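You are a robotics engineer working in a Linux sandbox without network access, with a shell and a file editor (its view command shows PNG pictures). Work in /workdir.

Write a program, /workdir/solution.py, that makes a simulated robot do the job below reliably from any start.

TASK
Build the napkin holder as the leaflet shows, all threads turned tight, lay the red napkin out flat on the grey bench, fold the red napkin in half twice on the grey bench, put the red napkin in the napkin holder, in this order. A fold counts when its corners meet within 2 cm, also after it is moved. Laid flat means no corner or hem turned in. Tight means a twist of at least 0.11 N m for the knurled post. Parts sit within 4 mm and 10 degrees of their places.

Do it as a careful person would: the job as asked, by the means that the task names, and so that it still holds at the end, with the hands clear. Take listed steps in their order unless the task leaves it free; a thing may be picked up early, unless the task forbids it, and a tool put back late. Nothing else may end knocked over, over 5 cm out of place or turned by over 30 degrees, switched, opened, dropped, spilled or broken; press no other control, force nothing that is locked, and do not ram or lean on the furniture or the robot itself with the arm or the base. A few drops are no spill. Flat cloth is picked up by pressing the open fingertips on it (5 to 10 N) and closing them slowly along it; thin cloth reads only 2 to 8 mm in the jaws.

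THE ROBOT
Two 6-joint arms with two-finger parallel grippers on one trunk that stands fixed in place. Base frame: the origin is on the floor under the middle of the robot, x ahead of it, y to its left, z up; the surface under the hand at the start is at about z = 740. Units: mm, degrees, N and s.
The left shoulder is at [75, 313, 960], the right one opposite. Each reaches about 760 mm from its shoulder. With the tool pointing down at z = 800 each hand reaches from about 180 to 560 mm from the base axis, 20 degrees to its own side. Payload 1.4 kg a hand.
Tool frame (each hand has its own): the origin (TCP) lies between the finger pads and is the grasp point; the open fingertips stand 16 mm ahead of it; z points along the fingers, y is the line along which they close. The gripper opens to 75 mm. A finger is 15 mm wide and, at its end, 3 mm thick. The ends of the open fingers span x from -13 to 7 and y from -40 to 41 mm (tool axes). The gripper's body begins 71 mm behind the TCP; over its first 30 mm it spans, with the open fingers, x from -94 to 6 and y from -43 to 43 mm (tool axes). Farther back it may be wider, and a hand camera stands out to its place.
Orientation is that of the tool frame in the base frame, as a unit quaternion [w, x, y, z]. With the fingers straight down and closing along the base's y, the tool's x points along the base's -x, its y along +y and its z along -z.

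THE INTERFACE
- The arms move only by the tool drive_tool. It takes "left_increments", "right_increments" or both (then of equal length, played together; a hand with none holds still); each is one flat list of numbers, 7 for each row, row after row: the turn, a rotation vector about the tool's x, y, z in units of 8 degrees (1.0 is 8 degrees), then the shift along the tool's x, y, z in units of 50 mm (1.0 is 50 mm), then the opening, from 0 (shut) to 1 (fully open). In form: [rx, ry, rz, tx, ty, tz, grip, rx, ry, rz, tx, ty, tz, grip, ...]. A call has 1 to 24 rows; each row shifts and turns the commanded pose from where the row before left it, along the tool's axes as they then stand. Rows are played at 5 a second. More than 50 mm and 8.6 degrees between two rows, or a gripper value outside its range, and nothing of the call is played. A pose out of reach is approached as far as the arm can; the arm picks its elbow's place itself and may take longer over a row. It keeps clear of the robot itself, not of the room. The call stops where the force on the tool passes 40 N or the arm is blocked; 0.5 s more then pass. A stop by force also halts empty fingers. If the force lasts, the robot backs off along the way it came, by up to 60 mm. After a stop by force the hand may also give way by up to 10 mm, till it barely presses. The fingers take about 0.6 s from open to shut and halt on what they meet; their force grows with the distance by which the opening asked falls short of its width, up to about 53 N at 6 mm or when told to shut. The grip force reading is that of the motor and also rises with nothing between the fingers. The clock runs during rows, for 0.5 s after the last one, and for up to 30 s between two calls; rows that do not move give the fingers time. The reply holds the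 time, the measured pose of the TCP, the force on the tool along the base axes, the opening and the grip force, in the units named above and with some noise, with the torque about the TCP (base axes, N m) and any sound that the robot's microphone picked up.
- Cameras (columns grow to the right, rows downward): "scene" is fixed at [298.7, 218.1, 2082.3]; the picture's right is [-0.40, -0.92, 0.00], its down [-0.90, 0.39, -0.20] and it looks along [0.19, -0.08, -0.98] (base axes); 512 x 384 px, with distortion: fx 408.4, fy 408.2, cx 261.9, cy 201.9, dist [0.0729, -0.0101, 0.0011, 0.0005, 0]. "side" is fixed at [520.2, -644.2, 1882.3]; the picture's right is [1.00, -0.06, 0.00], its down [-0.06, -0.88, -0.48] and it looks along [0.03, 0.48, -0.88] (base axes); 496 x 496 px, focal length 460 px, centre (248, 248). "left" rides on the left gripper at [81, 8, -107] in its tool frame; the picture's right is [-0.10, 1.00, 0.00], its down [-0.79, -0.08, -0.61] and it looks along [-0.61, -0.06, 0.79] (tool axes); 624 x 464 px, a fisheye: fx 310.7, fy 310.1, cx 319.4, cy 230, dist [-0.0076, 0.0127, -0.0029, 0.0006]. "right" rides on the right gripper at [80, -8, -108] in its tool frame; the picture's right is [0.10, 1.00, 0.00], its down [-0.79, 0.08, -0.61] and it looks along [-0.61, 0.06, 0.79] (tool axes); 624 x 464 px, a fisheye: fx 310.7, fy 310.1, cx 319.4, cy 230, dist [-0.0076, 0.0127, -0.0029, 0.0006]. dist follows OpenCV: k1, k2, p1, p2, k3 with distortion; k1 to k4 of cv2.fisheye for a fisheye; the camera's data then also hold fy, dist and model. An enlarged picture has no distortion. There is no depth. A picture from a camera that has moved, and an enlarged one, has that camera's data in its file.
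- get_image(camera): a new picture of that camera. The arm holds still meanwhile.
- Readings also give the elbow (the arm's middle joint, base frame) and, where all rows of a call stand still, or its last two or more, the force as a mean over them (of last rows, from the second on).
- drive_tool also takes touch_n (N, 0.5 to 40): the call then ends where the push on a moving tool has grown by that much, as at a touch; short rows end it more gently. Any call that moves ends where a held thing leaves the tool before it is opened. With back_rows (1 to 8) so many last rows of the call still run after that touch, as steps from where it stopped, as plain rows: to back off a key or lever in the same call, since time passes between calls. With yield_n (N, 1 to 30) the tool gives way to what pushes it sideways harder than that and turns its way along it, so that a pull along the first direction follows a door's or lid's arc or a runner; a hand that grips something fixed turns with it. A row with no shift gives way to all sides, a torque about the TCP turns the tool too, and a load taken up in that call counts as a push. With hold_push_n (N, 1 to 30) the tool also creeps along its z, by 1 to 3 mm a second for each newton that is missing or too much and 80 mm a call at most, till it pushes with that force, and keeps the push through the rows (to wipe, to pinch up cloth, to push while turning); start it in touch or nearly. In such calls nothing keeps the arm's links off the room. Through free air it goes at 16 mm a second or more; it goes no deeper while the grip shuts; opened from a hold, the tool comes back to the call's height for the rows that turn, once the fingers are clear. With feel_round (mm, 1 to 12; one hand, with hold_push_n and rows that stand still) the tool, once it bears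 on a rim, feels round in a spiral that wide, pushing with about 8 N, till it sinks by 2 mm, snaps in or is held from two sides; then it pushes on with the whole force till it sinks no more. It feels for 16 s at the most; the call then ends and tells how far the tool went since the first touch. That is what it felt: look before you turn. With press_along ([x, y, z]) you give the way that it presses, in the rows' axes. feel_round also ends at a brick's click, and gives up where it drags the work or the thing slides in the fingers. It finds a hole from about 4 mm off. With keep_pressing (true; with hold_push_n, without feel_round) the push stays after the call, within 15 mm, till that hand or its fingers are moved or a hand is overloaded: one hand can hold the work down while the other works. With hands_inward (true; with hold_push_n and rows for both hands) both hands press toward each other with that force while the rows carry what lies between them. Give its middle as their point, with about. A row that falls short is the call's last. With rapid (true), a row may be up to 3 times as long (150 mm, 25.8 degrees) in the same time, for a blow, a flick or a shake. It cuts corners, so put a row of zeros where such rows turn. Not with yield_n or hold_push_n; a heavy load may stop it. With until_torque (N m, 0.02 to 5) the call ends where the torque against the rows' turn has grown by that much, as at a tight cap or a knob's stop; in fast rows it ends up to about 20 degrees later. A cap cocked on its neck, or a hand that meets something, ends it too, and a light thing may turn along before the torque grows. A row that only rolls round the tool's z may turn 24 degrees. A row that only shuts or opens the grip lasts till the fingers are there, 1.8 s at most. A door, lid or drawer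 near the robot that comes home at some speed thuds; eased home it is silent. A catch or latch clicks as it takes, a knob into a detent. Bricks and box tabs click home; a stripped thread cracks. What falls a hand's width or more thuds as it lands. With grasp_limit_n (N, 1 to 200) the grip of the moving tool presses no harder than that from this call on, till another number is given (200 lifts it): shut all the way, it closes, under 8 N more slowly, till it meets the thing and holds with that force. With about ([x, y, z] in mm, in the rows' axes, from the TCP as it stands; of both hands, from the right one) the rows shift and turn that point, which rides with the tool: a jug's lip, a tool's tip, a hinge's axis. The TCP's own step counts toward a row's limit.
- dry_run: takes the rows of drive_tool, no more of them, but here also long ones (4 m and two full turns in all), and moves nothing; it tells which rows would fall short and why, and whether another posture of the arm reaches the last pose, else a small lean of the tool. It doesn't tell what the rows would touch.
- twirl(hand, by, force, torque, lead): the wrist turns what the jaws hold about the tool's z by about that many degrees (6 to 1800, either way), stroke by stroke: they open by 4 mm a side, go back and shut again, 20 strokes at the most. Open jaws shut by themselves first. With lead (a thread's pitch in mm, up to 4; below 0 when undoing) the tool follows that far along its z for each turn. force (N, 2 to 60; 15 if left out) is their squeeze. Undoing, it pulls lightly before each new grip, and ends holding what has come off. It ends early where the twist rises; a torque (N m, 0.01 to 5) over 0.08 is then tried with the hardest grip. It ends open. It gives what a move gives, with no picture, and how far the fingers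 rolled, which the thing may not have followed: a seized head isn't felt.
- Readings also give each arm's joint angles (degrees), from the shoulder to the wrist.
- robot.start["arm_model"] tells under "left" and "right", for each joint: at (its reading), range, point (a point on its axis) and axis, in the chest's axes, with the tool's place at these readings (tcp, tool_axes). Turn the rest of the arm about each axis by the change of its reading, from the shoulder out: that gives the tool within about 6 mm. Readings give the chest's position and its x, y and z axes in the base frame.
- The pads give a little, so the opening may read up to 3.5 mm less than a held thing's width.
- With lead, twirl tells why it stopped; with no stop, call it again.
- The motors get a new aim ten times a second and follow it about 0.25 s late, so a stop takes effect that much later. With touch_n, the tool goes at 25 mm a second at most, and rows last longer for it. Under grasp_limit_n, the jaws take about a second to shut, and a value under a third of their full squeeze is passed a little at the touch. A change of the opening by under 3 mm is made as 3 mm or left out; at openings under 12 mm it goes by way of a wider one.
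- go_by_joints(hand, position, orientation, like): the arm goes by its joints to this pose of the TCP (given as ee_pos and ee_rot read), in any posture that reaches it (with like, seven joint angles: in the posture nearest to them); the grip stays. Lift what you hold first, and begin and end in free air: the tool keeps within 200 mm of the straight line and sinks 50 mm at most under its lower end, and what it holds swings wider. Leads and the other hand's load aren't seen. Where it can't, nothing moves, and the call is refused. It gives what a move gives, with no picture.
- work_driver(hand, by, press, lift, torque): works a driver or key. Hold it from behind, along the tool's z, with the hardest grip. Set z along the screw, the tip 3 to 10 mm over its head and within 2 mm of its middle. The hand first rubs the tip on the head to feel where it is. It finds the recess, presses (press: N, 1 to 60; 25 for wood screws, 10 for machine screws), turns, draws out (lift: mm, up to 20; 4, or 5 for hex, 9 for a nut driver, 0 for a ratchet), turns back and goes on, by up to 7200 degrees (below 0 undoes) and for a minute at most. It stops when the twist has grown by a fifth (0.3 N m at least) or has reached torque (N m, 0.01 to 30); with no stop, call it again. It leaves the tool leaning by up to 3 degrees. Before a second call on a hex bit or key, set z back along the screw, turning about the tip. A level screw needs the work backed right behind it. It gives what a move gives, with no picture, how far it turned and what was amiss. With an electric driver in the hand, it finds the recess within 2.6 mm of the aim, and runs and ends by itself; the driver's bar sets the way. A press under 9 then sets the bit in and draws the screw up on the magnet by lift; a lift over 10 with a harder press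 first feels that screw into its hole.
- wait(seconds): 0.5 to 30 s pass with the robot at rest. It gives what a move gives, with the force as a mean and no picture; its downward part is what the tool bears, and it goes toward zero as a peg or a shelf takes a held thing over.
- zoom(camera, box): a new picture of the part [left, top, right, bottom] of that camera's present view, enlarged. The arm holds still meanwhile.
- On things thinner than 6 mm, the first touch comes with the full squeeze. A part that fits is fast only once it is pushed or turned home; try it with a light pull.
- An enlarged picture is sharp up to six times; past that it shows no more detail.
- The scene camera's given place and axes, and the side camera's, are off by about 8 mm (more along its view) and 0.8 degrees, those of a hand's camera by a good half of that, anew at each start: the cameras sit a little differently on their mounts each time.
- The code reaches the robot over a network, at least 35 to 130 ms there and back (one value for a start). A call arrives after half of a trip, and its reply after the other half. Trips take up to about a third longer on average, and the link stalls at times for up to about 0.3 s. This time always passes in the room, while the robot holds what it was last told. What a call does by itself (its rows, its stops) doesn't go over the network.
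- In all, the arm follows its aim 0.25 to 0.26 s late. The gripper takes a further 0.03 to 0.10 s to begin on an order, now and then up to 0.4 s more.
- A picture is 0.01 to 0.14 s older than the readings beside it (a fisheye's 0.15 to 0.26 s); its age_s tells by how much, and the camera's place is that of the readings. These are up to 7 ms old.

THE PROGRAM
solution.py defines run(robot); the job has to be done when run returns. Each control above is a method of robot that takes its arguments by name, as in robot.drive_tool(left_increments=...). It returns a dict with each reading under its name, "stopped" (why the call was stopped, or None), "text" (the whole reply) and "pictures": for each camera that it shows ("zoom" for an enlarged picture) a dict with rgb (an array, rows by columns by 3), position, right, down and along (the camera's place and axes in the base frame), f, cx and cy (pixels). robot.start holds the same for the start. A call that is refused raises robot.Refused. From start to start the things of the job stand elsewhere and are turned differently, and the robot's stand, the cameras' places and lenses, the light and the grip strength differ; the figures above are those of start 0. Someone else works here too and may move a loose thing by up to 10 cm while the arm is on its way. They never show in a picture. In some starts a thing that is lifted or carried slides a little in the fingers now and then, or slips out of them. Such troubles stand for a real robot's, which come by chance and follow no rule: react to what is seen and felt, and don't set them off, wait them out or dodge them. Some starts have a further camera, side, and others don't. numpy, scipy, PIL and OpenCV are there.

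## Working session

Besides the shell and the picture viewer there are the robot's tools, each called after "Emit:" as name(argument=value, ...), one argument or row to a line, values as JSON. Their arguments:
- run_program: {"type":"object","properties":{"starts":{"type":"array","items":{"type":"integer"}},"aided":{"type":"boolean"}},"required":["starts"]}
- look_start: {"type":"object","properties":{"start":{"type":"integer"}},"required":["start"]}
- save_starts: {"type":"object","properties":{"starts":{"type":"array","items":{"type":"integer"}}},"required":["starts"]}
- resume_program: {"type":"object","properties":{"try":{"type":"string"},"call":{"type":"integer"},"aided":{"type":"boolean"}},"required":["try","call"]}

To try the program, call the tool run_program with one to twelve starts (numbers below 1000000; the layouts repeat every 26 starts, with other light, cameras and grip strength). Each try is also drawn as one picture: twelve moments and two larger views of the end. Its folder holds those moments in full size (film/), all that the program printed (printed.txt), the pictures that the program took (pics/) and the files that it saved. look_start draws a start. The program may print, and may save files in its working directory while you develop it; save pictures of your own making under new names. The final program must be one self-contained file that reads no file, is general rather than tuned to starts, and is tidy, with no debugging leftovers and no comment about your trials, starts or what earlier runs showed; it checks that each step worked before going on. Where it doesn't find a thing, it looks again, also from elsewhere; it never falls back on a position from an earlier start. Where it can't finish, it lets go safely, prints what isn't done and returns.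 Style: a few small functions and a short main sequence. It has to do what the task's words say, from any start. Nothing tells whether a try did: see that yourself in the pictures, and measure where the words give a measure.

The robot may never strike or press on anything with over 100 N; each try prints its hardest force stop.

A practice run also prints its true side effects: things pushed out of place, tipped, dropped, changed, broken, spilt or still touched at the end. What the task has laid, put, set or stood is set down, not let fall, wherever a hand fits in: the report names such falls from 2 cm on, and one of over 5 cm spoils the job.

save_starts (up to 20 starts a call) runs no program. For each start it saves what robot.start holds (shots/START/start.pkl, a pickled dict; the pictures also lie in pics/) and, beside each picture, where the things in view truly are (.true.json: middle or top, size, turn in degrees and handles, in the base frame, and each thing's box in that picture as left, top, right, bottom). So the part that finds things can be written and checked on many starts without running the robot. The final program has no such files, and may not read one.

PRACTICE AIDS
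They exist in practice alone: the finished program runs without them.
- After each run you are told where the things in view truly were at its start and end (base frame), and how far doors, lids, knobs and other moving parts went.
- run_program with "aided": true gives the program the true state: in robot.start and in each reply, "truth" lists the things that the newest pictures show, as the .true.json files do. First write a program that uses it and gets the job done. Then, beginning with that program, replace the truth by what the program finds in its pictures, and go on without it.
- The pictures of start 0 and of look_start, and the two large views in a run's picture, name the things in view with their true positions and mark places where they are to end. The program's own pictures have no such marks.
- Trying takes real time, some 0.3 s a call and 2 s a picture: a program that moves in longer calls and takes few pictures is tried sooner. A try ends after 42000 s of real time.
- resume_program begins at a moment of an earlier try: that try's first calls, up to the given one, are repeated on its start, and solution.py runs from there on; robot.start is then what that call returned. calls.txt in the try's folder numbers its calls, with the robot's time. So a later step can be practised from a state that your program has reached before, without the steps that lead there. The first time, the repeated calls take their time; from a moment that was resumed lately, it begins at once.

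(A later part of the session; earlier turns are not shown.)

View /workdir/a.png

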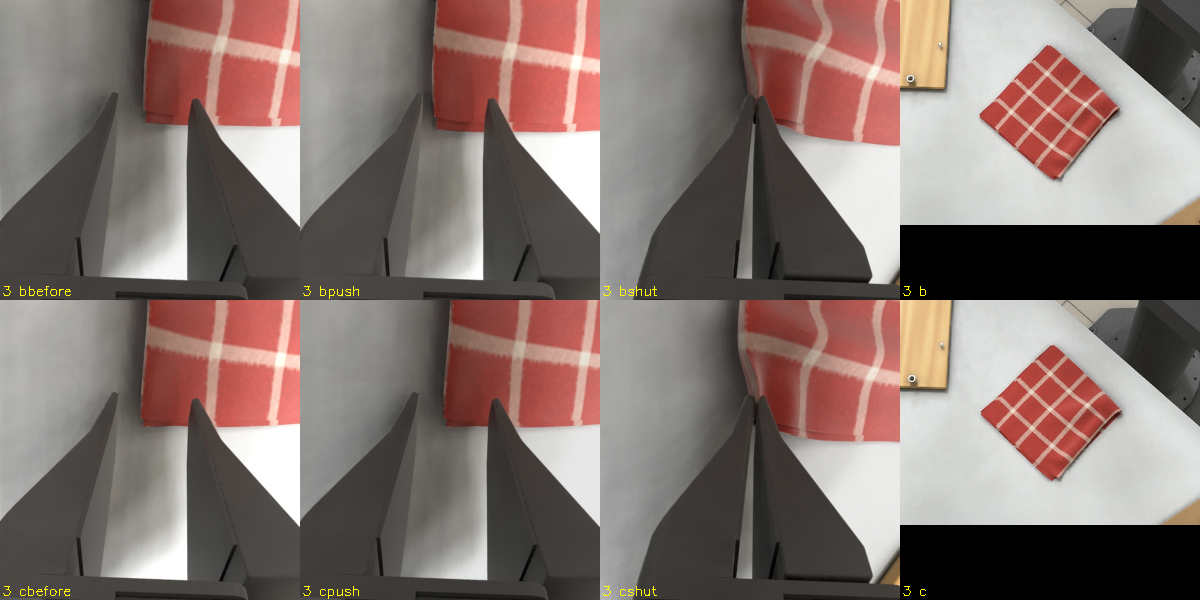

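```bash
cd /workdir/dev; ../py - <<'E'
from util import *
for r in ('124_start3','125_start3'):
    C=calls(r)
    for i,c in enumerate(C):
        rep=[x for x in c if isinstance(x,dict) and 'text' in x] if isinstance(c,(tuple,list)) else [c]
        rep=rep[0] if rep else None
        if rep and rep.get('stopped'):
            for j in (i-1,i,i+1,i+2,i+3,i+4):
                q=[x for x in C[j] if isinstance(x,dict) and 'text' in x] if isinstance(C[j],(tuple,list)) else [C[j]]
                if q and 'left_ee_pos' in q[0]:
                    q=q[0]; print(r,j,q['time'],q['left_ee_pos'],q['left_wrist_force'],q['right_ee_pos'],q['right_wrist_force'],str(q['stopped'])[:150])
            print(rep['text'][:330])
E
```

```text
124_start3 15 289.3 [320.0, 95.3, 761.7] [-1.9, 1.4, 0.9] [305.8, -73.6, 762.6] [0.8, 0.1, 0.3] stopped in row 10 (left hand): the force on the tool passed its limit at 46 N (the readings are from after the stop); the commanded pose is now the me
124_start3 19 291.6 [352.6, 83.7, 760.8] [-0.6, 1.1, 3.9] [329.2, -71.9, 757.1] [-1.7, -1.2, 1.5] None
time: 289.3
left_ee_pos: [320.0, 95.3, 761.7]
left_ee_rot: [0.333, 0.696, 0.635, -0.019]
left_wrist_force: [-1.9, 1.4, 0.9]
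left_moment: [-0.04, -0.09, 0.04]
left_grip_width: 23.5
left_grasp_force: 0.0
left_joint angles: [41.2, 21.2, 0.0, 152.9, -32.7, 84.0, -52.0]
left_elbow: [147.1, 224.0, 1206.1]
right_ee_pos: [305.8, -73.6, 
124_start3 47 327.6 [327.9, 92.1, 763.2] [-0.9, -0.1, 1.1] [322.3, -82.4, 759.9] [0.3, 0.1, 0.3] stopped in row 2 (left hand): the force on the tool passed its limit at 40 N (the readings are from after the stop); the commanded pose is now the mea
124_start3 51 329.7 [357.6, 83.0, 759.2] [-1.3, 2.4, 2.7] [353.6, -72.4, 757.2] [-1.5, -0.6, 0.5] None
time: 327.6
left_ee_pos: [327.9, 92.1, 763.2]
left_ee_rot: [0.335, 0.688, 0.644, 0.005]
left_wrist_force: [-0.9, -0.1, 1.1]
left_moment: [-0.01, 0.04, -0.03]
left_grip_width: 29.9
left_grasp_force: 0.1
left_joint angles: [42.5, 22.1, 0.0, 151.2, -32.4, 87.8, -50.5]
left_elbow: [147.9, 219.0, 1205.0]
right_ee_pos: [322.3, -82.4, 
125_start3 19 290.9 [319.8, 86.5, 758.4] [-2.7, 1.6, 0.6] [313.0, -66.3, 758.9] [-1.4, -0.3, -3.8] stopped in row 2 (left hand): the force on the tool passed its limit at 47 N (the readings are from after the stop); the commanded pose is now the meaTraceback (most recent call last):
  File "<stdin>", line 9, in <module>
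IndexError: list index out of range
```

```bash
cd /workdir
cd dev; L=$(for s in 0 2 3 5 6 9 11 13 16 19 21 24; do grep -h "open 0\.[789]" ../runs/090_start$s/log.txt | grep -o "r[0-9]* open 0\.[0-9]*" | awk -v s=$s '$3>0.72&&$3<0.975{print s"/"$1"@"}'; done); echo $L; rm -f ../a.png; ../py pick.py 090 6 250 $(echo $L | cut -d' ' -f1-24)
```

```text
0/r2@ 0/r3@ 0/r4@ 0/r6@ 0/r7@ 2/r1@ 2/r2@ 2/r6@ 2/r7@ 2/r8@ 3/r1@ 3/r6@ 3/r7@ 3/r8@ 3/r9@ 3/r13@ 3/r14@ 3/r15@ 5/r1@ 6/r7@ 6/r8@ 6/r9@ 6/r10@ 6/r11@ 6/r12@ 6/r13@ 6/r14@ 6/r15@ 6/r16@ 6/r17@ 6/r18@ 6/r19@ 6/r20@ 6/r21@ 6/r22@ 9/r2@ 9/r3@ 9/r4@ 9/r5@ 9/r6@ 9/r15@ 9/r16@ 9/r17@ 11/r1@ 11/r2@ 11/r3@ 11/r4@ 11/r5@ 11/r6@ 11/r7@ 11/r8@ 11/r15@ 11/r16@ 11/r17@ 11/r19@ 11/r20@ 11/r21@ 13/r1@ 13/r2@ 16/r2@ 16/r8@ 16/r17@ 19/r9@ 19/r10@ 19/r11@ 19/r13@ 19/r14@ 19/r15@ 19/r16@ 19/r17@ 19/r18@ 21/r2@ 21/r5@ 21/r6@ 21/r7@ 21/r8@ 21/r10@ 21/r11@ 21/r13@ 21/r14@ 21/r15@ 21/r16@ 21/r17@ 21/r18@ 21/r19@ 21/r20@ 24/r3@ 24/r8@ 24/r16@
```

View /workdir/a.png

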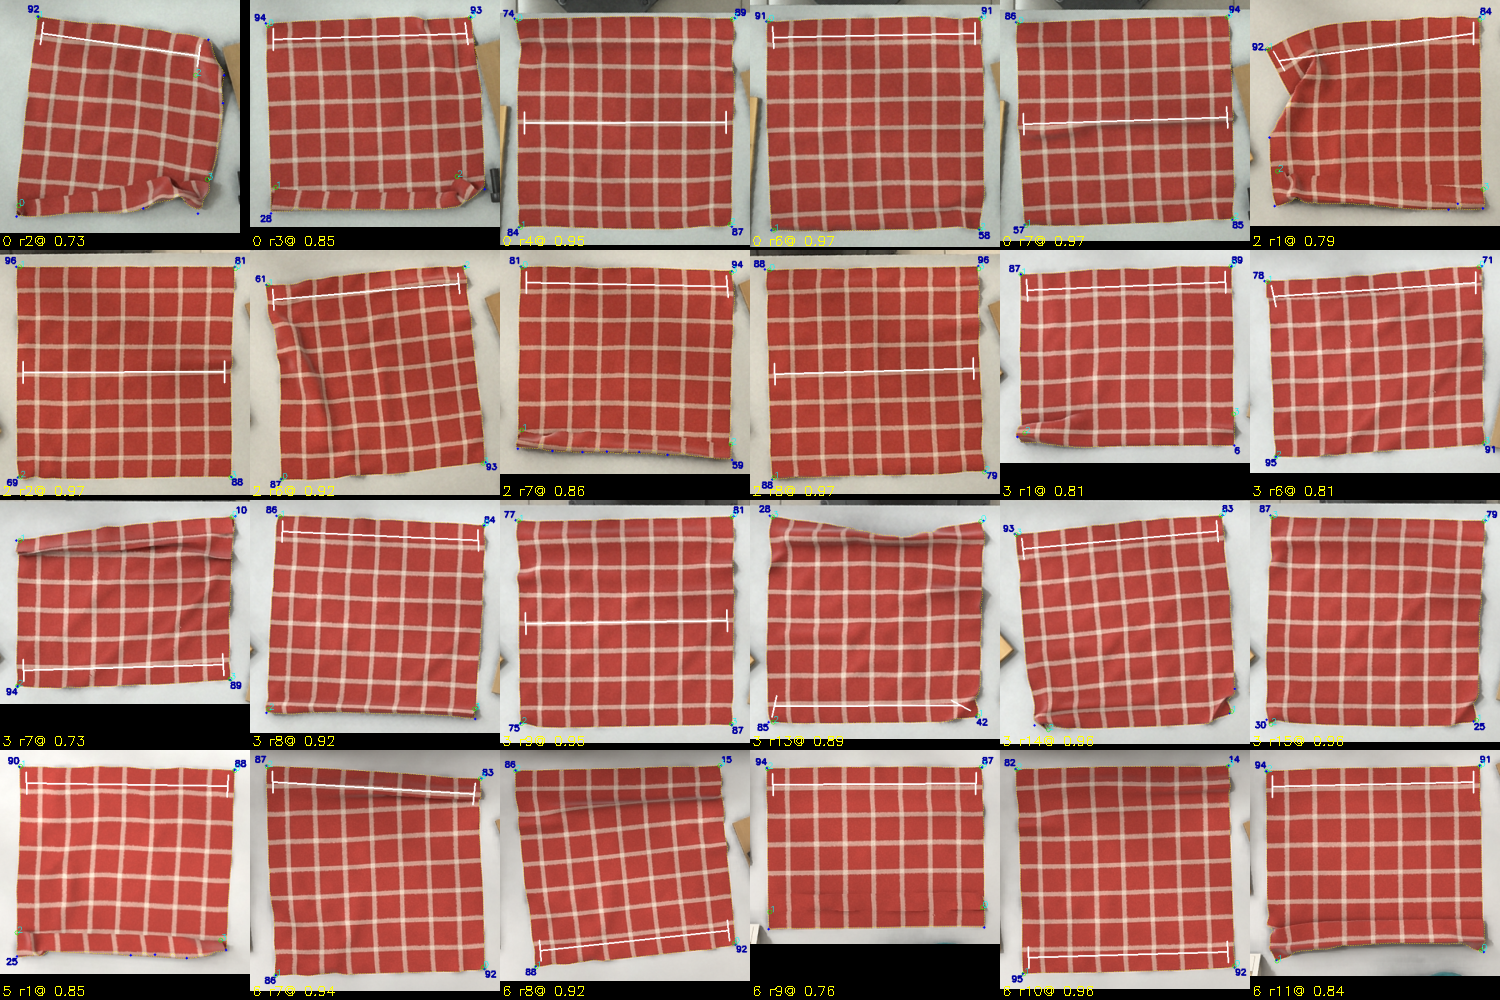

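```bash
cd /workdir; grep -n "^def \|^class " src/d_survey.py src/e_parts.py src/f_assemble.py src/c_plan.py | cut -c1-120; sed -n '/^def persist/,/^def /p' src/*.py | head -40; sed -n '/^def lane/,/^def build_holder/p' src/f_assemble.py | head -150
```

```text
src/d_survey.py:8:class Plan:
src/d_survey.py:26:def best_rectangle(plan, score, half, band, yaws):
src/d_survey.py:41:def within(points, centre, half):
src/d_survey.py:45:def find_bench(view):
src/d_survey.py:54:def bench_colours(plan, bench):
src/d_survey.py:60:def own_hand(view, camera):
src/d_survey.py:65:def oriented(view, guess, turns, mark, look, before):
src/d_survey.py:78:def sight_boards(room):
src/d_survey.py:98:def find_boards(room):
src/d_survey.py:111:def calibrate_mount(hand, views):
src/d_survey.py:119:class Calibration:
src/d_survey.py:171:def varied_lookouts(room, hand, point, distances, count):
src/d_survey.py:184:def survey(room):
src/e_parts.py:5:def grips_along(place, width, spins=(0,), leans=(0,), depth=4.0):
src/e_parts.py:11:class Kind:
src/e_parts.py:27:def post_kind():
src/e_parts.py:39:def rail_wire():
src/e_parts.py:48:def rail_kind():
src/e_parts.py:58:def plate_kind():
src/e_parts.py:71:class Part:
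src/e_parts.py:86:def list_parts(room):
src/e_parts.py:97:def shaded(plan, view, balls):
src/e_parts.py:107:def bench_plan(room, view, z, cell):
src/e_parts.py:117:def disc(radius):
src/e_parts.py:121:def heap_blocks(plan, mask, height):
src/e_parts.py:132:def find_clutter(room):
src/e_parts.py:146:def template(kind, lying, ray, cell):
src/e_parts.py:158:def likeness(room, plan, look):
src/e_parts.py:168:def spots(room, part, view):
src/e_parts.py:189:def bedded(room, kind, where):
src/e_parts.py:204:def screens(room, view, camera, but):
src/e_parts.py:213:def outskirts(part, margin):
src/e_parts.py:217:def enlarge(room, view, part, margin):
src/e_parts.py:221:def match(room, part, near, mm, degrees, axes=np.eye(4)):
src/e_parts.py:242:def measure(room, part, view, mm, degrees, axes=np.eye(4), least=0.62):
src/e_parts.py:251:def sight_board(room, view):
src/e_parts.py:260:def right_way_up(view, plate):
src/e_parts.py:266:def spot(room, part, view, whole):
src/e_parts.py:281:def search(room, part):
src/e_parts.py:304:def place_holder(room, seen):
src/e_parts.py:311:def place_board(room, board):
src/e_parts.py:318:def relocate(room):
src/f_assemble.py:12:def backed(tools, by):
src/f_assemble.py:16:def seat_margins(room, part, grips):
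src/f_assemble.py:25:def seating_grips(room, part):
src/f_assemble.py:34:def gaps_beside(kind, grasp, width, numbers):
src/f_assemble.py:42:def plan_meeting(room, giver, part, grasp, width, numbers, merits):
src/f_assemble.py:74:def pick_margins(room, hand, part, without=()):
src/f_assemble.py:90:def choose_pick(room, hand, part, wanted):
src/f_assemble.py:110:def run_in(hand, tool, opening):
src/f_assemble.py:118:def close_on(room, hand, part, number, opening):
src/f_assemble.py:129:def lift_out(room, hand, part, in_stands):
src/f_assemble.py:150:def swung(rail, view):
src/f_assemble.py:171:def check_grasp(room, hand):
src/f_assemble.py:190:def grounded(room, part, view):
src/f_assemble.py:197:def look_closely(room, part, view):
src/f_assemble.py:207:def take(room, hand, part, number, opening):
src/f_assemble.py:218:def pick_up(room, part):
src/f_assemble.py:239:def first_to_take(room, part):
src/f_assemble.py:250:def release(room, hand, spare=10.0):
src/f_assemble.py:256:def put_down(room, hand):
src/f_assemble.py:279:def pass_on(room, part):
src/f_assemble.py:309:def sight_holder(room, view, hiding=(), reaches=NEAR_SEARCH):
src/f_assemble.py:322:def watch(room, part, seat):
src/f_assemble.py:335:def sight_seat(room, part):
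src/f_assemble.py:360:def held_well(hand):
src/f_assemble.py:366:def over_seat(room, part):
src/f_assemble.py:386:def hover(room, part, seat, height):
src/f_assemble.py:395:def probes(kind):
src/f_assemble.py:403:def push_in(room, part, seat, depth):
src/f_assemble.py:427:def stands_in(room, part):
src/f_assemble.py:436:def strokes(hand, seat):
src/f_assemble.py:444:def screw_on(room, part, seat):
src/f_assemble.py:474:def click_in(room, part, seat):
src/f_assemble.py:493:def slot_in(room, part, seat):
src/f_assemble.py:508:def workable(room, holder, spare):
src/f_assemble.py:524:def lane(room, holder):
src/f_assemble.py:529:def dragged(holder, point, by):
src/f_assemble.py:536:def plan_drag(room):
src/f_assemble.py:556:def drag_holder(room):
src/f_assemble.py:574:def fit_step(room, part):
src/f_assemble.py:596:def find_again(room, part):
src/f_assemble.py:607:def persist(room, what, step, recover, most=10):
src/f_assemble.py:626:def build_holder(room):
src/c_plan.py:9:class Room:
src/c_plan.py:63:def place_balls(poses, balls):
src/c_plan.py:69:def trunk_gap(hand, tools, balls):
src/c_plan.py:75:def ball_gap(a, b):
src/c_plan.py:80:def arm_balls(hand, tool, width=None):
src/c_plan.py:86:def route(room, hand, goal, margin):
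src/c_plan.py:117:def travel(room, hand, goal, opening=None):
src/c_plan.py:130:def rest_pose(hand):
src/c_plan.py:134:def park_pose(room, hand):
src/c_plan.py:144:def park(room, *hands):
src/c_plan.py:151:def attitudes(tilts=(0, 15, 30, 45), step=15):
src/c_plan.py:160:def lookouts(room, hand, point, distances, lowest=850.0, gaze=(-0.3, 0, 1)):
src/c_plan.py:169:def gaze_of(hand, tools, point):
src/c_plan.py:173:def look_at(room, hand, point, distance, along=-Z, lowest=850.0):
def persist(room, what, step, recover, most=10):
    """Take steps till one tells that the thing is done; after a mishap, recover first."""
    room.mishaps, amiss = 0, False
    for _ in range(3 * most):
        try:
            if amiss:
                recover()
            amiss = False
            if step():
                return
        except Mishap as mishap:
            print(f"Trying again: {mishap}.")
            room.mishaps, amiss = room.mishaps + 1, True
        if room.mishaps > most:
            break
        checkpoint(room, what)
    raise Failed(f"I could not {what}")


def build_holder(room):
def lane(room, holder):
    """The width of bench that is left for the napkin between the holder and the board."""
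    return carry(inv(room.bench) @ room.board, BOARD[0].points)[:, 1].min() - carry(inv(room.bench) @ holder, HOLDER[0].points)[:, 1].max()


def dragged(holder, point, by):
    """Where the holder ends when one point of it is dragged."""
    lever = point - at(holder)
    swing = np.degrees(np.cross(lever, by)[2] / (lever[:2] @ lever[:2] + 170 ** 2))
    return pose(point + by) @ turn(Z, swing) @ pose(-point) @ holder


def plan_drag(room):
    """The socket grip, in the holder's frame, and the shortest drag that bring the holder within reach and make room for the napkin."""
    hand = room.rig.right
    sockets = box((-SOCKET_X, SOCKET_X), (-SOCKET_Y, SOCKET_Y), (HOLDER_TOP + 4,))
    for width, far, way, socket in itertools.product((LANE + 20, LANE - 20, 0), range(20, 181, 15), (180, 160, 200, 140, 220, 120, 240, 100, 260, 80, 280, 0), sockets):
        by = far * turn(Z, way)[:3, 0]
        holder = dragged(room.holder, carry(room.holder, socket), by)
        rim = carry(holder, box(*[np.linspace(-HOLDER_HALF, HOLDER_HALF, 5)] * 2, (8,)))
        free = within(rim, room.bench, BENCH_SIZE / 2 + 25).all() and all(block.distance(rim).min() > -10 for block in room.heap)
        if free and lane(room, holder) > width and workable(room, holder, 22):
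            tools = pose(carry(room.holder, socket)) @ attitudes((0, 15)) @ shift(z=-16)
            slack = np.min([hand.slack(t) for t in (tools, backed(tools, LOOK_BACK), moved(tools, by), moved(backed(tools, 45), by))], 0)
            tools = tools[slack > 4]
            tools = tools[room.clearance(hand, tools, 32, other=False) > 1] if len(tools) else tools
            if len(tools):
                inward = unit(at(room.holder) - carry(room.holder, socket))
                return inv(room.holder) @ tools[np.argmax(-tools[:, :3, 0] @ inward - 10 * tools[:, 2, 2])], by
    raise Failed("the holder cannot be brought within reach")


def drag_holder(room):
    """Pull the holder along by one of its sockets."""
    hand = room.rig.right
    grip, by = plan_drag(room)
    print("   drag", at(grip), by)
    travel(room, hand, backed(room.holder @ grip, LOOK_BACK), 50)
    tool = sight_holder(room, hand.picture())[0].value @ grip
    run_in(hand, tool, 32)
    if 11 < hand.jaws(0) < 20:
        for goal in hand.line(moved(hand.pose, by), 20, hand.pose) + [moved(hand.pose, by)]:
            hand.go(hand.corrected(goal, 0.9, 70), 12)
        place_holder(room, dragged(room.holder, carry(tool, (0, 0, 16)), (at(hand.pose) - at(tool)) * [1, 1, 0]))
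        hand.go(hand.pose)
    release(room, hand, 16)
    hand.go(backed(hand.aim, 30), opening=50)
    sight_holder(room, hand.picture(), reaches=WIDE_SEARCH)


def fit_step(room, part):
    """Take the next step with a part, from whichever hand has it."""
    left, right = room.rig.hands
    if not workable(room, room.holder, -4 if right.part or left.part else 4):
        if right.part:
            put_down(room, right)
        drag_holder(room)
    elif not left.part and not right.part:
        pick_up(room, first_to_take(room, part))
    elif part not in (left.part, right.part):
        put_down(room, left if left.part else right)
    elif left.part:
        pass_on(room, part)
    elif not held_well(right):
        put_down(room, right)
    else:
        room.rig.heard = ""
        part.fast = {POST: screw_on, RAIL: click_in, PLATE: slot_in}[part.kind](room, part, over_seat(room, part))
        place_holder(room, room.holder)
    return part.fast


def find_again(room, part):
    """Look anew at the bench and at the part; a held one that gives trouble is laid down, to be taken afresh."""
    relocate(room)
    for hand in room.rig.hands:
        if hand.part and check_grasp(room, hand) and room.mishaps % 3:
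            return
        if hand.part:
            return put_down(room, hand)
    search(room, part)


def persist(room, what, step, recover, most=10):
    """Take steps till one tells that the thing is done; after a mishap, recover first."""
    room.mishaps, amiss = 0, False
    for _ in range(3 * most):
        try:
            if amiss:
                recover()
            amiss = False
            if step():
                return
        except Mishap as mishap:
            print(f"Trying again: {mishap}.")
            room.mishaps, amiss = room.mishaps + 1, True
        if room.mishaps > most:
            break
        checkpoint(room, what)
    raise Failed(f"I could not {what}")


def build_holder(room):
```

```bash
cd /workdir; ./py - <<'E'
from sub import sub
s=open('/workdir/src/h_handling.py').read()
a=s.index("class Carry:"); b=s.index("def watch_hang")
s=s[:a]+'''class Carry:
    """A way for the hands to take the napkin by a ridge and bring that through `stops`. `pinches` gives the choices for each of its ends."""

    roll = 0.0  # the fingers' lean toward the cloth as they take it

    def __init__(self, room, pinches, inward, widest=0.0):
        self.room, self.grips, self.cost = room, {}, np.inf
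        places = np.array([choices[0].place for choices in pinches])
        if len(places) == 2:
            inward = square_to(places[1] - places[0]) * np.sign(square_to(places[1] - places[0]) @ inward)
        self.start = flat_pose(*places.mean(0), heading(inward), CLOTH_Z)
        self.span = self.width = norm(places[-1] - places[0])
        self.widest = max(widest, self.span) * (len(places) - 1)
        self.pinches = {np.sign(square_to(inward) @ (choices[0].place - places.mean(0))): choices for choices in pinches}
        self.shifts = dict.fromkeys(room.rig.hands, 0.0)

    def tools(self, hand, sign, pinch, grip, span):
        righting = swivel(Z, -pinch.skew * np.clip(np.arange(len(self.stops) - 1) / 2, 0, 1))
        tools, leans = within_reach(hand, moved(self.stops[1:] @ shift(y=sign * span / 2) @ righting @ grip, self.shifts[hand]))
        return np.r_[[self.start @ shift(y=sign * self.span / 2) @ turn(Y, -self.roll) @ grip], tools], leans

    def ways(self, hand, sign, most=9):
        """The cheapest ways in which a hand can carry one end: (cost, tool poses, pinch, grip)."""
        found, outward = [], sign * self.start[:3, 1]
        options = [(pinch.cost + (lean / 13) ** 2, pinch, flat_pose(*pinch.place, heading(pinch.closing), CLOTH_Z + abs(lean) / 10) @ turn(X, lean) @ turn(Z, yaw) @ DOWN @ pose(-FINGERTIPS))
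                   for pinch in self.pinches[sign] for lean in {*pinch.leans, *np.negative(pinch.leans)} for yaw in (90, -90)]
        options = [(cost + max(0, 280 - self.span) * max(0, 0.45 + outward @ tool[:3, 2]) / 4 * abs(sign), pinch, tool)
                   for cost, pinch, tool in options if not pinch.brim or (outward @ tool[:3, [0, 2]]).max() < 0]
        for cost, pinch, tool in sorted(options, key=lambda option: option[0]):
            if len(found) < most and hand.slack(tool) > 2.5:
                grip = inv(self.start @ shift(y=sign * self.span / 2)) @ tool
                tools, leans = (np.concatenate(part) for part in zip(*[self.tools(hand, sign, pinch, grip, span) for span in {self.span, self.widest}]))
                margin = hand.slack(tools).min()
                if margin > 1:
                    margin = min(margin, self.room.clearance(hand, moved(tools, (8 + self.roll / 3) * Z), pinch.opening, other=False)[0],
                                 self.room.clearance(hand, moved(tools[1:], 8 * Z), self.parting, other=False).min())
                if margin > 1:
                    found.append((cost + leans.max() / 6 + leans[-1] / 4 + 2 * max(0, 5 - margin), tools, pinch, grip))
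        return found

    def plan(self, hand=None):
        """Choose the grips, for both hands or for the given one; the cost stays infinite where there are none."""
        hands = [hand] if hand else self.room.rig.hands
        signs = [0] if hand else [hand.side * np.sign(self.stops[:, 1, 1].sum()) for hand in hands]
        for ways in sorted(itertools.product(*map(self.ways, hands, signs)), key=lambda ways: sum(way[0] for way in ways)):
            cost = sum(way[0] for way in ways)
            if cost < self.cost and len(ways) == 2:
                gap = hands_apart(self.room.rig, ways[0][1], ways[1][1])
                cost += np.inf if gap < 6 else max(0, 20 - gap) / 3
            if cost < self.cost:
                self.cost, self.grips = cost, {hand: (sign, *way[2:]) for hand, sign, way in zip(hands, signs, ways)}
        return self

    def paths(self, first, last=None):
        return {hand: self.tools(hand, *grip, self.width)[0][first:last] for hand, grip in self.grips.items()}

    def approach(self, cloth, openings):
        """Bring the hands over their places, and see that the napkin still lies there."""
        require(self.grips, "the hands cannot reach the napkin")
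        for hand, path in self.paths(0, 1).items():
            travel(self.room, hand, moved(backed(path[0], 25), 25 * Z), openings[hand])
        require(lies_still(self.room, cloth), "the napkin has been moved")


class Drape(Carry):
    """Pinch the napkin, lift it till it hangs, and pull it out on the bench. As the jaws open, the trailing finger stands still."""

    def __init__(self, room, pinches, inward, end, pull, widest=0.0):
        super().__init__(room, pinches, inward, widest)
        self.end, self.pull, self.parting = end, pull, pull.parting
        back, height, lean = pull.hang[0]
        lift = [blend(self.start, end @ shift(back), share) @ shift(z=z) @ turn(Y, -share * lean)
                for share, z in zip((0, 0, *pull.rise, 1), (0, 50, 0.55 * height, *[height + 25] * 3))]
        lay = [end @ shift(x, 0, z) @ turn(Y, -lean) for x, z, lean in pull.hang + pull.swing + pull.touchdown]
        self.stops = np.array(lift + lay + [lay[-1] @ shift(-pull.parting / 2, 0, z) for z in (0, 50)])

    def held(self):
        return all(hand.width > PLEAT for hand in self.grips)

    def take(self, cloth):
        """Returns by how much the hands' own cameras corrected their places, or nothing if a hand has no hold."""
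        return take_pleats(self.room.rig, cloth, {hand: (path[0], self.grips[hand][1]) for hand, path in self.paths(0, 1).items()})

    def through(self, first, last, step):
        """Go through stops; where the robot halts on the way, go on from the next one."""
        hand = next(iter(self.grips))
        for _ in range(3):
            if not sweep(self.room.rig, self.paths(first, last), step):
                break
            path = self.paths(first, last)[hand]
            first += min(len(path) - 1, norm(path[:, :3, 3] - at(hand.pose)).argmin() + 1)

    def play(self, cloth):
        rig, landing = self.room.rig, 8 + len(self.pull.swing)
        self.approach(cloth, {hand: grip[1].opening for hand, grip in self.grips.items()})
        shifts = self.take(cloth)
        require(shifts, "a pinch did not take")
        self.shifts = shifts
        self.through(1, 6, 40)
        if self.widest > self.span and self.held():
            self.stretch()
        self.through(6, 7, 30)
        rig.update(rig.robot.wait(seconds=1.0))
        watch_hang(self)
        self.through(7, 8, 15)
        rig.drive({hand: [(tool, 0) for tool in path] for hand, path in self.paths(8, landing).items()}, rapid=True)
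        self.through(landing, -2, 14)
        print("   down", [hand.width for hand in self.grips])
        watch_down(self)
        self.leave()

    def stretch(self):
        """Move the hands apart till the soft arms begin to lag, as the cloth between them comes taut."""
        left, right = self.room.rig.hands
        lags = [norm(at(left.aim) - at(right.aim)) - norm(at(left.pose) - at(right.pose))]
        while self.width < self.widest and self.held() and lags[-1] < min(lags) + 7:
            self.width = min(self.width + 12, self.widest)
            sweep(self.room.rig, self.paths(5, 6))
            lags.append(norm(at(left.aim) - at(right.aim)) - norm(at(left.pose) - at(right.pose)))
        self.width -= max(0, lags[-1] - min(lags) - 5)

    def leave(self):
        rig, paths, shares = self.room.rig, self.paths(-3), np.linspace(0, 1, 2 + self.parting // 15)[1:]
        opening = {hand: [(blend(*path[:2], share), share * self.parting) for share in shares] for hand, path in paths.items()}
        rising = {hand: [(blend(*path[1:], share), self.parting) for share in (0, 0.4, 1)] for hand, path in paths.items()}
        if rig.drive({hand: opening[hand] + rising[hand] for hand in paths}):
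            rig.drive({hand: rising[hand][:1] * 3 + rising[hand] for hand in paths})
        rig.drive({hand: [(path[-1], max(self.parting, PINCH_OPENING))] * 2 for hand, path in paths.items()})


class Scoop(Drape):
    """Take a folded napkin by its last fold: the lower finger skims the bench and gets under the fold as the jaws shut."""

    roll = 28.0
    bite = ((-8, 30), (-2, 26), (4, 20), (8, 14), (10, 0), (10, 0), (10, 0))  # the lower fingertip's way from the fold, and the opening

    def take(self, cloth):
        rig, paths, shifts = self.room.rig, self.paths(0, 1), dict.fromkeys(self.grips, np.zeros(3))

        def tool(hand, ahead, opening, rise):
            return moved(paths[hand][0], self.start[:3, :3] @ (ahead * X + turn(Y, -self.roll)[:3, 0] * max(opening, 3) / 2 + rise * Z) + shifts[hand])

        sweep(rig, {hand: [tool(hand, *self.bite[0], 8)] for hand in paths}, 20)
        rig.settle({hand: tool(hand, *self.bite[0], 8) for hand in paths}, 2.0, 1)
        shifts = {hand: seen_shift(hand, cloth, self.grips[hand][1].place, shifts[hand]) for hand in paths}
        rig.settle({hand: tool(hand, *self.bite[0], 4) for hand in paths}, 1.3, 3)
        lags = {hand: at(hand.aim) - at(tool(hand, *self.bite[0], 4)) for hand in paths}
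        watch_pinch(rig, 'before')
        steps = [(*self.bite[0], rise, force) for rise, force in ((2, 0), (0, 0), (-1, 1.5), (-1, 3))] + [(*step, -1, 3) for step in self.bite[1:]]
        rows = {hand: [(hand.pushing(moved(tool(hand, ahead, opening, rise), lags[hand]), -force * Z, FINGERTIPS), opening) for ahead, opening, rise, force in steps] for hand in paths}
        stop = rig.drive(rows)
        if stop:
            rig.drive({hand: rows[hand][-4:] for hand in paths})
        wait_for_squeeze(rig, paths)
        print("   scooped", stop and stop[:60], [hand.width for hand in paths])
        watch_pinch(rig, 'shut')
        return shifts if self.held() else {}


class Slide(Carry):
    """Press a fingertip of each hand on the napkin at two spots, and move these on the bench: both by a motion, or apart till they are `widest`."""

    parting = 0

    def __init__(self, room, spots, motion=np.eye(4), widest=0.0):
        along = unit(spots[1] - spots[0])
        super().__init__(room, [[Pinch(spot, turn(Z, by)[:2, :2] @ along, opening=0) for by in (0, 30, 60, 90, 120, 150)] for spot in spots], square_to(along), widest)
        shares = np.linspace(0, 1, 2 + int(apart(self.start, motion @ self.start)[1] / 5))
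        self.stops = np.array([blend(self.start, motion @ self.start, share) for share in shares])

    def play(self, cloth):
        rig, paths = self.room.rig, self.paths(0)
        self.approach(cloth, dict.fromkeys(paths, 0))
        for width in np.arange(self.widest, self.span, -8)[::-1]:
            self.width = width
            paths = {hand: [*paths[hand], *path] for hand, path in self.paths(-1).items()}
        sweep(rig, {hand: [moved(path[0], 6 * Z)] for hand, path in paths.items()}, 20)
        rig.settle({hand: moved(path[0], 6 * Z) for hand, path in paths.items()}, 2.0, 1)
        steps = [(0, 3, 0), (0, 0, 0), (0, 0, 2), (0, 0, 4), *((i, 0, 6) for i in range(len(paths[rig.left]))), (-1, 0, 6)]
        rig.drive({hand: [(hand.pushing(moved(path[i], rise * Z), -force * Z, FINGERTIPS), 0) for i, rise, force in steps] for hand, path in paths.items()})
        sweep(rig, {hand: [moved(hand.pose, rise * Z) for rise in (0, 10, 50)] for hand in paths}, 20)


'''+s[b:]
a=s.index("def pinch_up"); b=s.index("def take_pleats")
s=s[:a]+s[b:]
s=s.replace('''    sweep(rig, {hand: [rest] for hand, rest in rests.items()}, 15)
    for _ in range(8):
        if any(hand.squeeze < 25 and hand.width > PLEAT for hand in pinches):
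            rig.update(rig.robot.wait(seconds=0.7))
''','''    sweep(rig, {hand: [rest] for hand, rest in rests.items()}, 15)
    wait_for_squeeze(rig, pinches)


def wait_for_squeeze(rig, hands):
    for _ in range(8):
        if any(hand.squeeze < 25 and hand.width > PLEAT for hand in hands):
            rig.update(rig.robot.wait(seconds=0.7))
''')
s=s.replace("abs(miss) < 4.0","abs(miss) < 3.5")
s=s.replace("STOW_PULL = Pull([(168, 200, 20), (168, 165, 20)], [(106, 145, 20), (57, 88, 18), (26, 42, 16)], [(10, 17, 15), (0, 10, 15)], 18, (0.05, 0.15, 0.6))",
"STOW_PULL = Pull([(190, 228, 20), (190, 190, 20)], [(125, 165, 20), (68, 100, 22), (32, 46, 25)], [(12, 17, 28), (0, 8, 28)], 18, (0.05, 0.15, 0.6))")
open('/workdir/src/h_handling.py','w').write(s)

s=open('/workdir/src/i_napkin.py').read()
s=s.replace('''FOLD_KINDS = ((28, 70, True, 7, 6), (14, 52))
''','''# An inner layer slips through the jaws. So the first fold leaves the lower layer a brim, by which it is held while the upper one drapes over it.
BRIM = 13.0
''')
a=s.index("def flat_corners")
s=s[:a]+'''def plan_smoothing(room, cloth):
    """Pull apart the ends of the shorter diagonal of a nearly flat napkin, if that falls short."""
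    frame = cloth.rectangle()[0]
    diagonals = [cloth.outline[[reach.argmin(), reach.argmax()]] for reach in (cloth.outline @ (frame[:2, 0] + s * frame[:2, 1]) for s in (1, -1))]
    for a, b in sorted(diagonals, key=lambda ends: norm(ends[1] - ends[0])):
        if 440 < norm(b - a) < DIAGONAL - 6:
            slide = Slide(room, np.array([a, b]) + np.outer((22, -22), unit(b - a)), widest=DIAGONAL - 38).plan()
            if slide.grips:
                return slide
    return None


def is_flat(cloth):
    """Whether the napkin lies flat with no corner or hem turned in."""
    corners = np.array([tip.place for tip in cloth.tips if tip.true > 0.2])
    if len(corners) != 4 or cloth.share < 0.95:
        return False
    hems = np.linspace(corners, np.roll(corners, 1, 0), 24)
    return norm(hems[-1] - hems[0]).min() > NAPKIN - 15 and norm(hems[..., None, :] - cloth.outline).min(-1).max() < 12


def middle_pinches(cloth, across, insets, aside=0.0):
    """Pinches just inside the edges that lie in a direction and against it, on the napkin's middle line or `aside` farther from the robot."""
    across, middle, half = cloth.side(across)
    along, steps, pinches, stripes = square_to(across) * np.sign(square_to(across)[0]), np.arange(-225, 226), [], []
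    for outward, inset in zip((across, -across), insets):
        edge = middle + half * outward
        covered = cloth.read(cloth.mask, strip(edge, along, steps, np.arange(15, 45, 3)[:, None] * -outward)).mean(1)
        place = cloth.edge(edge + along * (covered @ steps / covered.sum() + aside), outward) - inset * outward
        pinches.append(place)
        stripes.append(stripe_wave(cloth.read(cloth.red, strip(place, along, steps[150:300], np.arange(8, 24, 2)[:, None] * -outward)), steps[150:300]))
    askew = wave_shift(stripes[0] / stripes[1]) / 2
    return [Pinch(place + by * along, along, even=True) for place, by in zip(pinches, (askew, -askew))]


def at_brim(pinch):
    return pinch._replace(brim=True, leans=(20, 27))


def fold_drape(room, pinches, kind=Drape):
    """Lift the napkin by its middle line, so that the halves hang side by side, and pull them out together."""
    span, yaw = norm(pinches[0].place - pinches[1].place), heading(room.bench[:, 0])
    for wanted in (390, 450):
        middle = free_place(room, (NAPKIN / 2, span + 50), yaw, (wanted, 10))
        drape = kind(room, [[pinch] for pinch in pinches], middle[:2, 0], middle @ shift(PINCH_OPENING / 2 - NAPKIN / 4), FOLD_PULL).plan()
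        if drape.grips:
            break
    return drape


def plan_first_fold(room, cloth):
    return fold_drape(room, middle_pinches(cloth, Y[:2], (SIDE_INSET, SIDE_INSET), BRIM / 2))


def plan_second_fold(room, pinches):
    """The first of the pinches is at the open edge."""
    brim, closed = (pinch._replace(opening=48, press=9) for pinch in pinches)
    return fold_drape(room, [at_brim(brim), closed])


def plan_turn(room, cloth, opened):
    """Turn the once folded napkin on the bench, so that both hands reach the middle of its long edges. Also gives the open edge's new direction."""
    opened, middle, _ = cloth.side(opened)
    start, best = flat_pose(*middle, heading(opened), CLOTH_Z), (np.inf, None, None)
    for by, aside in itertools.product((65, -65, 80, -80), (-15, 15)):
        end = free_place(room, (NAPKIN / 2, NAPKIN), heading(room.bench[:, 0]) + by, (400, aside + 20), 45)
        fold = plan_second_fold(room, [Pinch(carry(end, (x, 0, 0))[:2], end[:2, 1]) for x in (NAPKIN / 4 - 6, 10 - NAPKIN / 4)])
        if fold.cost < best[0]:
            slide = Slide(room, carry(start, np.outer((1, -1), (np.sign(by) * 55, 100, 0)))[:, :2], end @ inv(start)).plan()
            print("   turn", by, at(end), slide.cost, fold.cost)
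            best = min(best, (slide.cost / 2 + fold.cost + 2 * room.whims(()), slide, end[:2, 0]), key=lambda choice: choice[0])
    require(best[1], "the folded napkin cannot be turned")
    return best[1:]


def crease_pinches(cloth, inward, opened):
    """At both ends of the second fold, from which the napkin lies `inward`; the first is at the open edge."""
    (inward, middle, length), (opened, _, half), pinches = cloth.side(inward), cloth.side(opened), []
    for outward, inset in ((opened, 9), (-opened, 16)):
        corner = middle - length * inward + half * outward
        crease, edge = cloth.edge(corner - 25 * outward, -inward), cloth.edge(corner + 30 * inward, outward)
        pinches.append(Pinch(crease + ((edge - crease) @ outward - inset) * outward, -inward, opening=30))
    return [at_brim(pinches[0]), pinches[1]]


def plan_stow(room, pinches, holder):
    """Lift the folded napkin by its second fold, and pull it out in the holder."""
    best = (np.inf, None)
    for yaw, by in itertools.product((0, 90, 180, 270), (0, 10, -10)):
        end = holder @ turn(Z, yaw + by) @ shift(-82, 0, HOLDER_TOP + 2)
        if end[0, 0] > 0.7:
            scoop = Scoop(room, [[pinch] for pinch in pinches], -pinches[0].closing, end, STOW_PULL).plan()
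            best = min(best, (scoop.cost + abs(by) / 3, scoop), key=lambda choice: choice[0])
    return best[1]
'''
open('/workdir/src/i_napkin.py','w').write(s)
sub('g_cloth.py','NAPKIN, CLOTH_Z = 375.0, BENCH_Z + 2','NAPKIN, DIAGONAL, CLOTH_Z = 375.0, 530.0, BENCH_Z + 2')
sub('g_cloth.py','''        return flat_pose(*middle, angle + 90 * (size[0] > size[1])), np.sort(size)
''','''        return flat_pose(*middle, angle + 90 * (size[0] > size[1])), np.sort(size)

    def side(self, way):
        """The rectangle's axis that is nearest to a direction, its middle, and its half size along that axis."""
        frame, size = self.rectangle()
        axis = np.abs(way @ frame[:2, :2]).argmax()
        return frame[:2, axis] * np.sign(frame[:2, axis] @ way), at(frame)[:2], size[axis] / 2

    def edge(self, near, outward):
        """Where a line through a point near the outline leaves the napkin."""
        line = near + np.arange(25, -60, -0.5)[:, None] * outward
        return line[np.argmax(self.read(self.mask, line) > 0.5)]

    def margin(self, near, outward):
        """The wave of the top layer's stripes, counted from the outline inward. It moves on by as much as a lower layer sticks out."""
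        steps = np.arange(22, 22 + 2 * STRIPES)
        return stripe_wave(self.read(self.red, strip(self.edge(near, outward), -outward, steps, np.arange(-15, 16, 3)[:, None] * square_to(outward))), steps)
''')
sub('g_cloth.py','''def seen_shift(''','''def lies_still(room, cloth):
    """Whether no red shows from above beside the place where the napkin lay."""
    plan = bench_plan(room, room.rig.overview(), CLOTH_Z, 3.0)
    red = plan.points[cv2.erode(np.uint8((redness(plan.logs - room.grey) > 0.5) & plan.seen), disc(1)) > 0][:, :2]
    return sum(cv2.pointPolygonTest(np.float32(cloth.outline[::4]), tuple(point), True) < -10 for point in red) * plan.cell ** 2 < 1000


def seen_shift(''')
E
sed -n '/^def bench_plan/,/^def heap_blocks/p' src/e_parts.py; sed -n 8,25p src/d_survey.py
cat > tests/batch2.py <<'E'
BITES = {'A': ((-8, 30), (-2, 26), (4, 20), (8, 14), (10, 0), (10, 0), (10, 0)),
         'B': ((-8, 30), (-3, 22), (2, 14), (6, 0), (6, 0), (6, 0)),
         'C': ((-8, 30), (2, 28), (12, 24), (18, 14), (20, 0), (20, 0), (20, 0))}
def state(room, frame, fresh=True):
    if fresh: room.rig.robot.get_image(camera='scene')
    tc = tcs(room); p = carry(inv(frame), tc)
    return f'{pair_gaps(tc)[-1]:3d} x' + ' '.join('%4.0f' % v for v in p[:, 0]) + ' y' + ' '.join('%4.0f' % v for v in p[:, 1]) + ' z' + ' '.join('%3.0f' % v for v in p[:, 2])
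def edge_view(room, h, name):
    v = h.picture(); z = room.rig.zoom(v, carry(h.pose, box((0, -25), (-45, 45), (-25, 45)))); keep(z, name)
cur = {}
def watch_pinch(rig, name):
    if cur.get('O') and name == 'shut': edge_view(cur['room'], cur['O'], tag[0] + name)
def watch_hang(d): pass
def watch_down(d): pass
def go(room, c, d, name):
    tag[0] = name; cur['room'] = room; cur['O'] = next((h for h, g in d.grips.items() if g[1].brim), None); require(d.grips, 'no grips ' + name); mark(c, d)
    print('ST', name, 'from', state(room, d.start, False), round(d.cost))
    try: d.play(c)
    finally: cur['O'] = None
    c = look(room, name); print('ST', name, 'laid', state(room, d.end, False)); c.view.end = d.end; keep(c.view, name); return c
def cycle(room, c, story, k):
    room.mishaps = 0
    d = plan_first_fold(room, c); c = go(room, c, d, f'f1_{k}'); story.append(f'f1{pair_gaps(c.tc)[:2]}')
    if pair_gaps(c.tc)[1] > 35: return
    s, opened = plan_turn(room, c, d.end[:2, 0]); s.play(c)
    c = look(room, f't_{k}'); story.append(f't{pair_gaps(c.tc)[:2]}')
    d = plan_second_fold(room, middle_pinches(c, opened, (10, 14))); c = go(room, c, d, f'f2_{k}'); story.append(f'f2:{pair_gaps(c.tc)[-1]}')
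    for j in range(4):
        if pair_gaps(c.tc)[-1] > 40 or _tm.time() - room.rig.robot.t0 > 3000: return
        opened = d.end[:2, 1] * next(g[0] for g in d.grips.values() if g[1].brim); name = 'ABC'[(start_no() + k + j) % 3]; Scoop.bite = BITES[name]
        e = fold_drape(room, crease_pinches(c, d.end[:2, 0], opened), Scoop)
        try: c = go(room, c, e, f's{j}{name}_{k}'); d = e; story.append(f'{name}{pair_gaps(c.tc)[-1]}')
        except Mishap as m:
            let_go(room.rig, dict.fromkeys(room.rig.hands, 42), 40); c = look(room, f'm{j}_{k}'); story.append(f'{name}[{str(m)[:9]}]{pair_gaps(c.tc)[-1]}')
@guard
def run(robot):
    room = unbuilt(robot); story = []; neat = False; smooth = 0
    try:
        for k in range(40):
            try:
                c = look(room, f'r{k}'); story.append(f'{c.open * 100:.0f}'); tag[0] = f'r{k}'
                flat = is_flat(c)
                if _tm.time() - robot.t0 > (2600 if flat else 2400): return
                if flat:
                    story.append('FLAT'); neat = False; smooth = 0; cycle(room, c, story, k); continue
                s = plan_smoothing(room, c) if smooth and c.share > 0.7 else None
                if s: smooth -= 1; story.append('S'); mark(c, s) if 0 else None; s.play(c); continue
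                d = plan_spread(room, c, not neat or c.share > 0.8); mark(c, d); neat = d.pull is HEM_PULL; smooth = 2 * neat
                story.append(('N' if neat else 'r') + '*' * (len(d.grips) == 1)); d.play(c)
            except Mishap as e:
                print(e); story.append(f'[{str(e)[:16]}]'); room.mishaps += 1
                let_go(room.rig, dict.fromkeys(room.rig.hands, 42), 30)
    finally: say(' '.join(story))
E
python3 build.py tests/cloth_common.py tests/batch2.py
cat > dev/off1.py <<'E'
from vc import *
import lib,time
room=ck('090_start3',109); room=room[0] if isinstance(room,tuple) else room
def show(n,d): print(n,round(time.time()-t0,1),d and d.cost, d and [(h.name,at(t[0])[:2].round(),round(heading(t[0][:3,0])),[round(float(np.degrees(np.arccos(-p[2,2])))) for p in t[[0,-1]]]) for h,t in d.paths(0).items()])
t0=time.time()
c=cl('122_start3','flat'); print(is_flat(c)); show('f1',plan_first_fold(room,c)); print(wave_shift(c.margin(c.centre+187*X[:2],c.side(X[:2])[0])))
c=cl('122_start3','f1'); s,o=plan_turn(room,c,X[:2]); show('turn',s); print(o, len(s.stops), wave_shift(c.margin(c.centre+95*X[:2],c.side(X[:2])[0])))
c=cl('122_start3','t'); show('f2',plan_second_fold(room,middle_pinches(c,unit(c.tc.mean(0)-c.centre),(10,14))))
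c=cl('122_start3','a'); ps=crease_pinches(c,X[:2],-Y[:2]); print([p.place for p in ps]); show('sc',fold_drape(room,ps,Scoop))
for s,n in ((3,'r7'),(6,'r7'),(6,'r8'),(6,'r10'),(0,'r6')):
    c=cl(f'090_start{s}',n); show(f'sm {is_flat(c)}',plan_smoothing(room,c))
E
cd dev; ../py off1.py
```

```text
def bench_plan(room, view, z, cell):
    """A plan of the bench top, in which what the arms hide counts as unseen."""
    corners = carry(room.bench, box(*np.outer(BENCH_SIZE / 2, (-1, 1)), (0,)))
    shown = view.on_level(box((0, view.size[0] - 1), (0, view.size[1] - 1), (0,))[:, :2], z) if view.hand is None else corners
    plan = Plan(view, z, np.maximum(corners.min(0), shown.min(0)), np.minimum(corners.max(0), shown.max(0)), cell)
    arms = np.concatenate([arm_balls(hand, hand.pose) for hand in room.rig.hands if hand is not view.hand])
    plan.seen &= within(plan.points, room.bench, BENCH_SIZE / 2 - 4) & ~shaded(plan, view, arms)
    return plan


def disc(radius):
    return cv2.getStructuringElement(cv2.MORPH_ELLIPSE, (2 * int(radius) + 1,) * 2)


def heap_blocks(plan, mask, height):
class Plan:
    """A picture redrawn as seen from straight above, for one height."""

    def __init__(self, view, z, low, high, cell):
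        self.low, self.cell = np.array(low[:2], float), cell
        self.points = np.dstack(np.meshgrid(np.arange(low[0], high[0], cell), np.arange(low[1], high[1], cell), [z], indexing="ij"))
        pixels = view.project(self.points)
        self.seen = view.inside(pixels)
        self.rgb = sample(view.rgb, pixels)
        self.logs = np.log(cv2.GaussianBlur(self.rgb.astype(np.float32), (0, 0), 0.8) + 20)

    def cells(self, points):
        return (np.asarray(points)[..., :2] - self.low) / self.cell

    def place(self, cells):
        return self.low + np.asarray(cells) * self.cell


True
f1 0.7 0.8333333333333334 [('left', array([459., 217.]), 89, [0, 30]), ('right', array([ 454., -137.]), -91, [0, 30])]
-14.548609887412887
   turn 65 [440.   0. 742.] 7.527477457491069 15.510278953161336
   turn 65 [440.  30. 742.] 8.12025110006202 15.510278953161336
   turn -65 [440.   0. 742.] 7.527477457491068 15.996344785188155
   turn -65 [440.  30. 742.] 7.527477457491068 16.413011451854878
   turn 80 [440.   0. 742.] 10.203584433395353 15.510278953161336
   turn 80 [440.  30. 742.] 11.24525110006202 15.510278953161336
   turn -80 [440.   0. 742.] 8.972129849367267 15.579678118521489
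   turn -80 [440.  30. 742.] 8.120251100062017 15.579678118521489
turn 5.1 7.527477457491069 [('left', array([458., 147.]), 60, [20, 20]), ('right', array([339., -61.]), -120, [20, 20])]
[0.42 0.91] 15 -3.9408847772574123
f2 5.7 15.96071519229341 [('left', array([410., 107.]), 97, [27, 39]), ('right', array([432., -64.]), 97, [27, 40])]
[array([293.72, -76.51]), array([301.93,  82.85])]
sc 6.0 18.292105287134408 [('left', array([294.,  91.]), 75, [39, 40]), ('right', array([286., -83.]), 102, [37, 39])]
sm False 6.3 0.591715976331361 [('left', array([285., 213.]), -142, [0, 0]), ('right', array([ 549., -123.]), -52, [10, 10])]
sm False 6.6 0.591715976331361 [('left', array([246., 160.]), -106, [0, 0]), ('right', array([ 559., -170.]), 74, [10, 10])]
sm False 6.9 2.9585798816568047 [('left', array([219., 167.]), -132, [20, 20]), ('right', array([ 549., -145.]), 78, [10, 10])]
sm False 7.2 0.0 [('left', array([219., 161.]), -105, [0, 0]), ('right', array([ 555., -171.]), 75, [0, 0])]
sm False 7.5 8.54437869822485 [('left', array([278., 277.]), -135, [0, 0]), ('right', array([607., -61.]), -135, [38, 38])]
```

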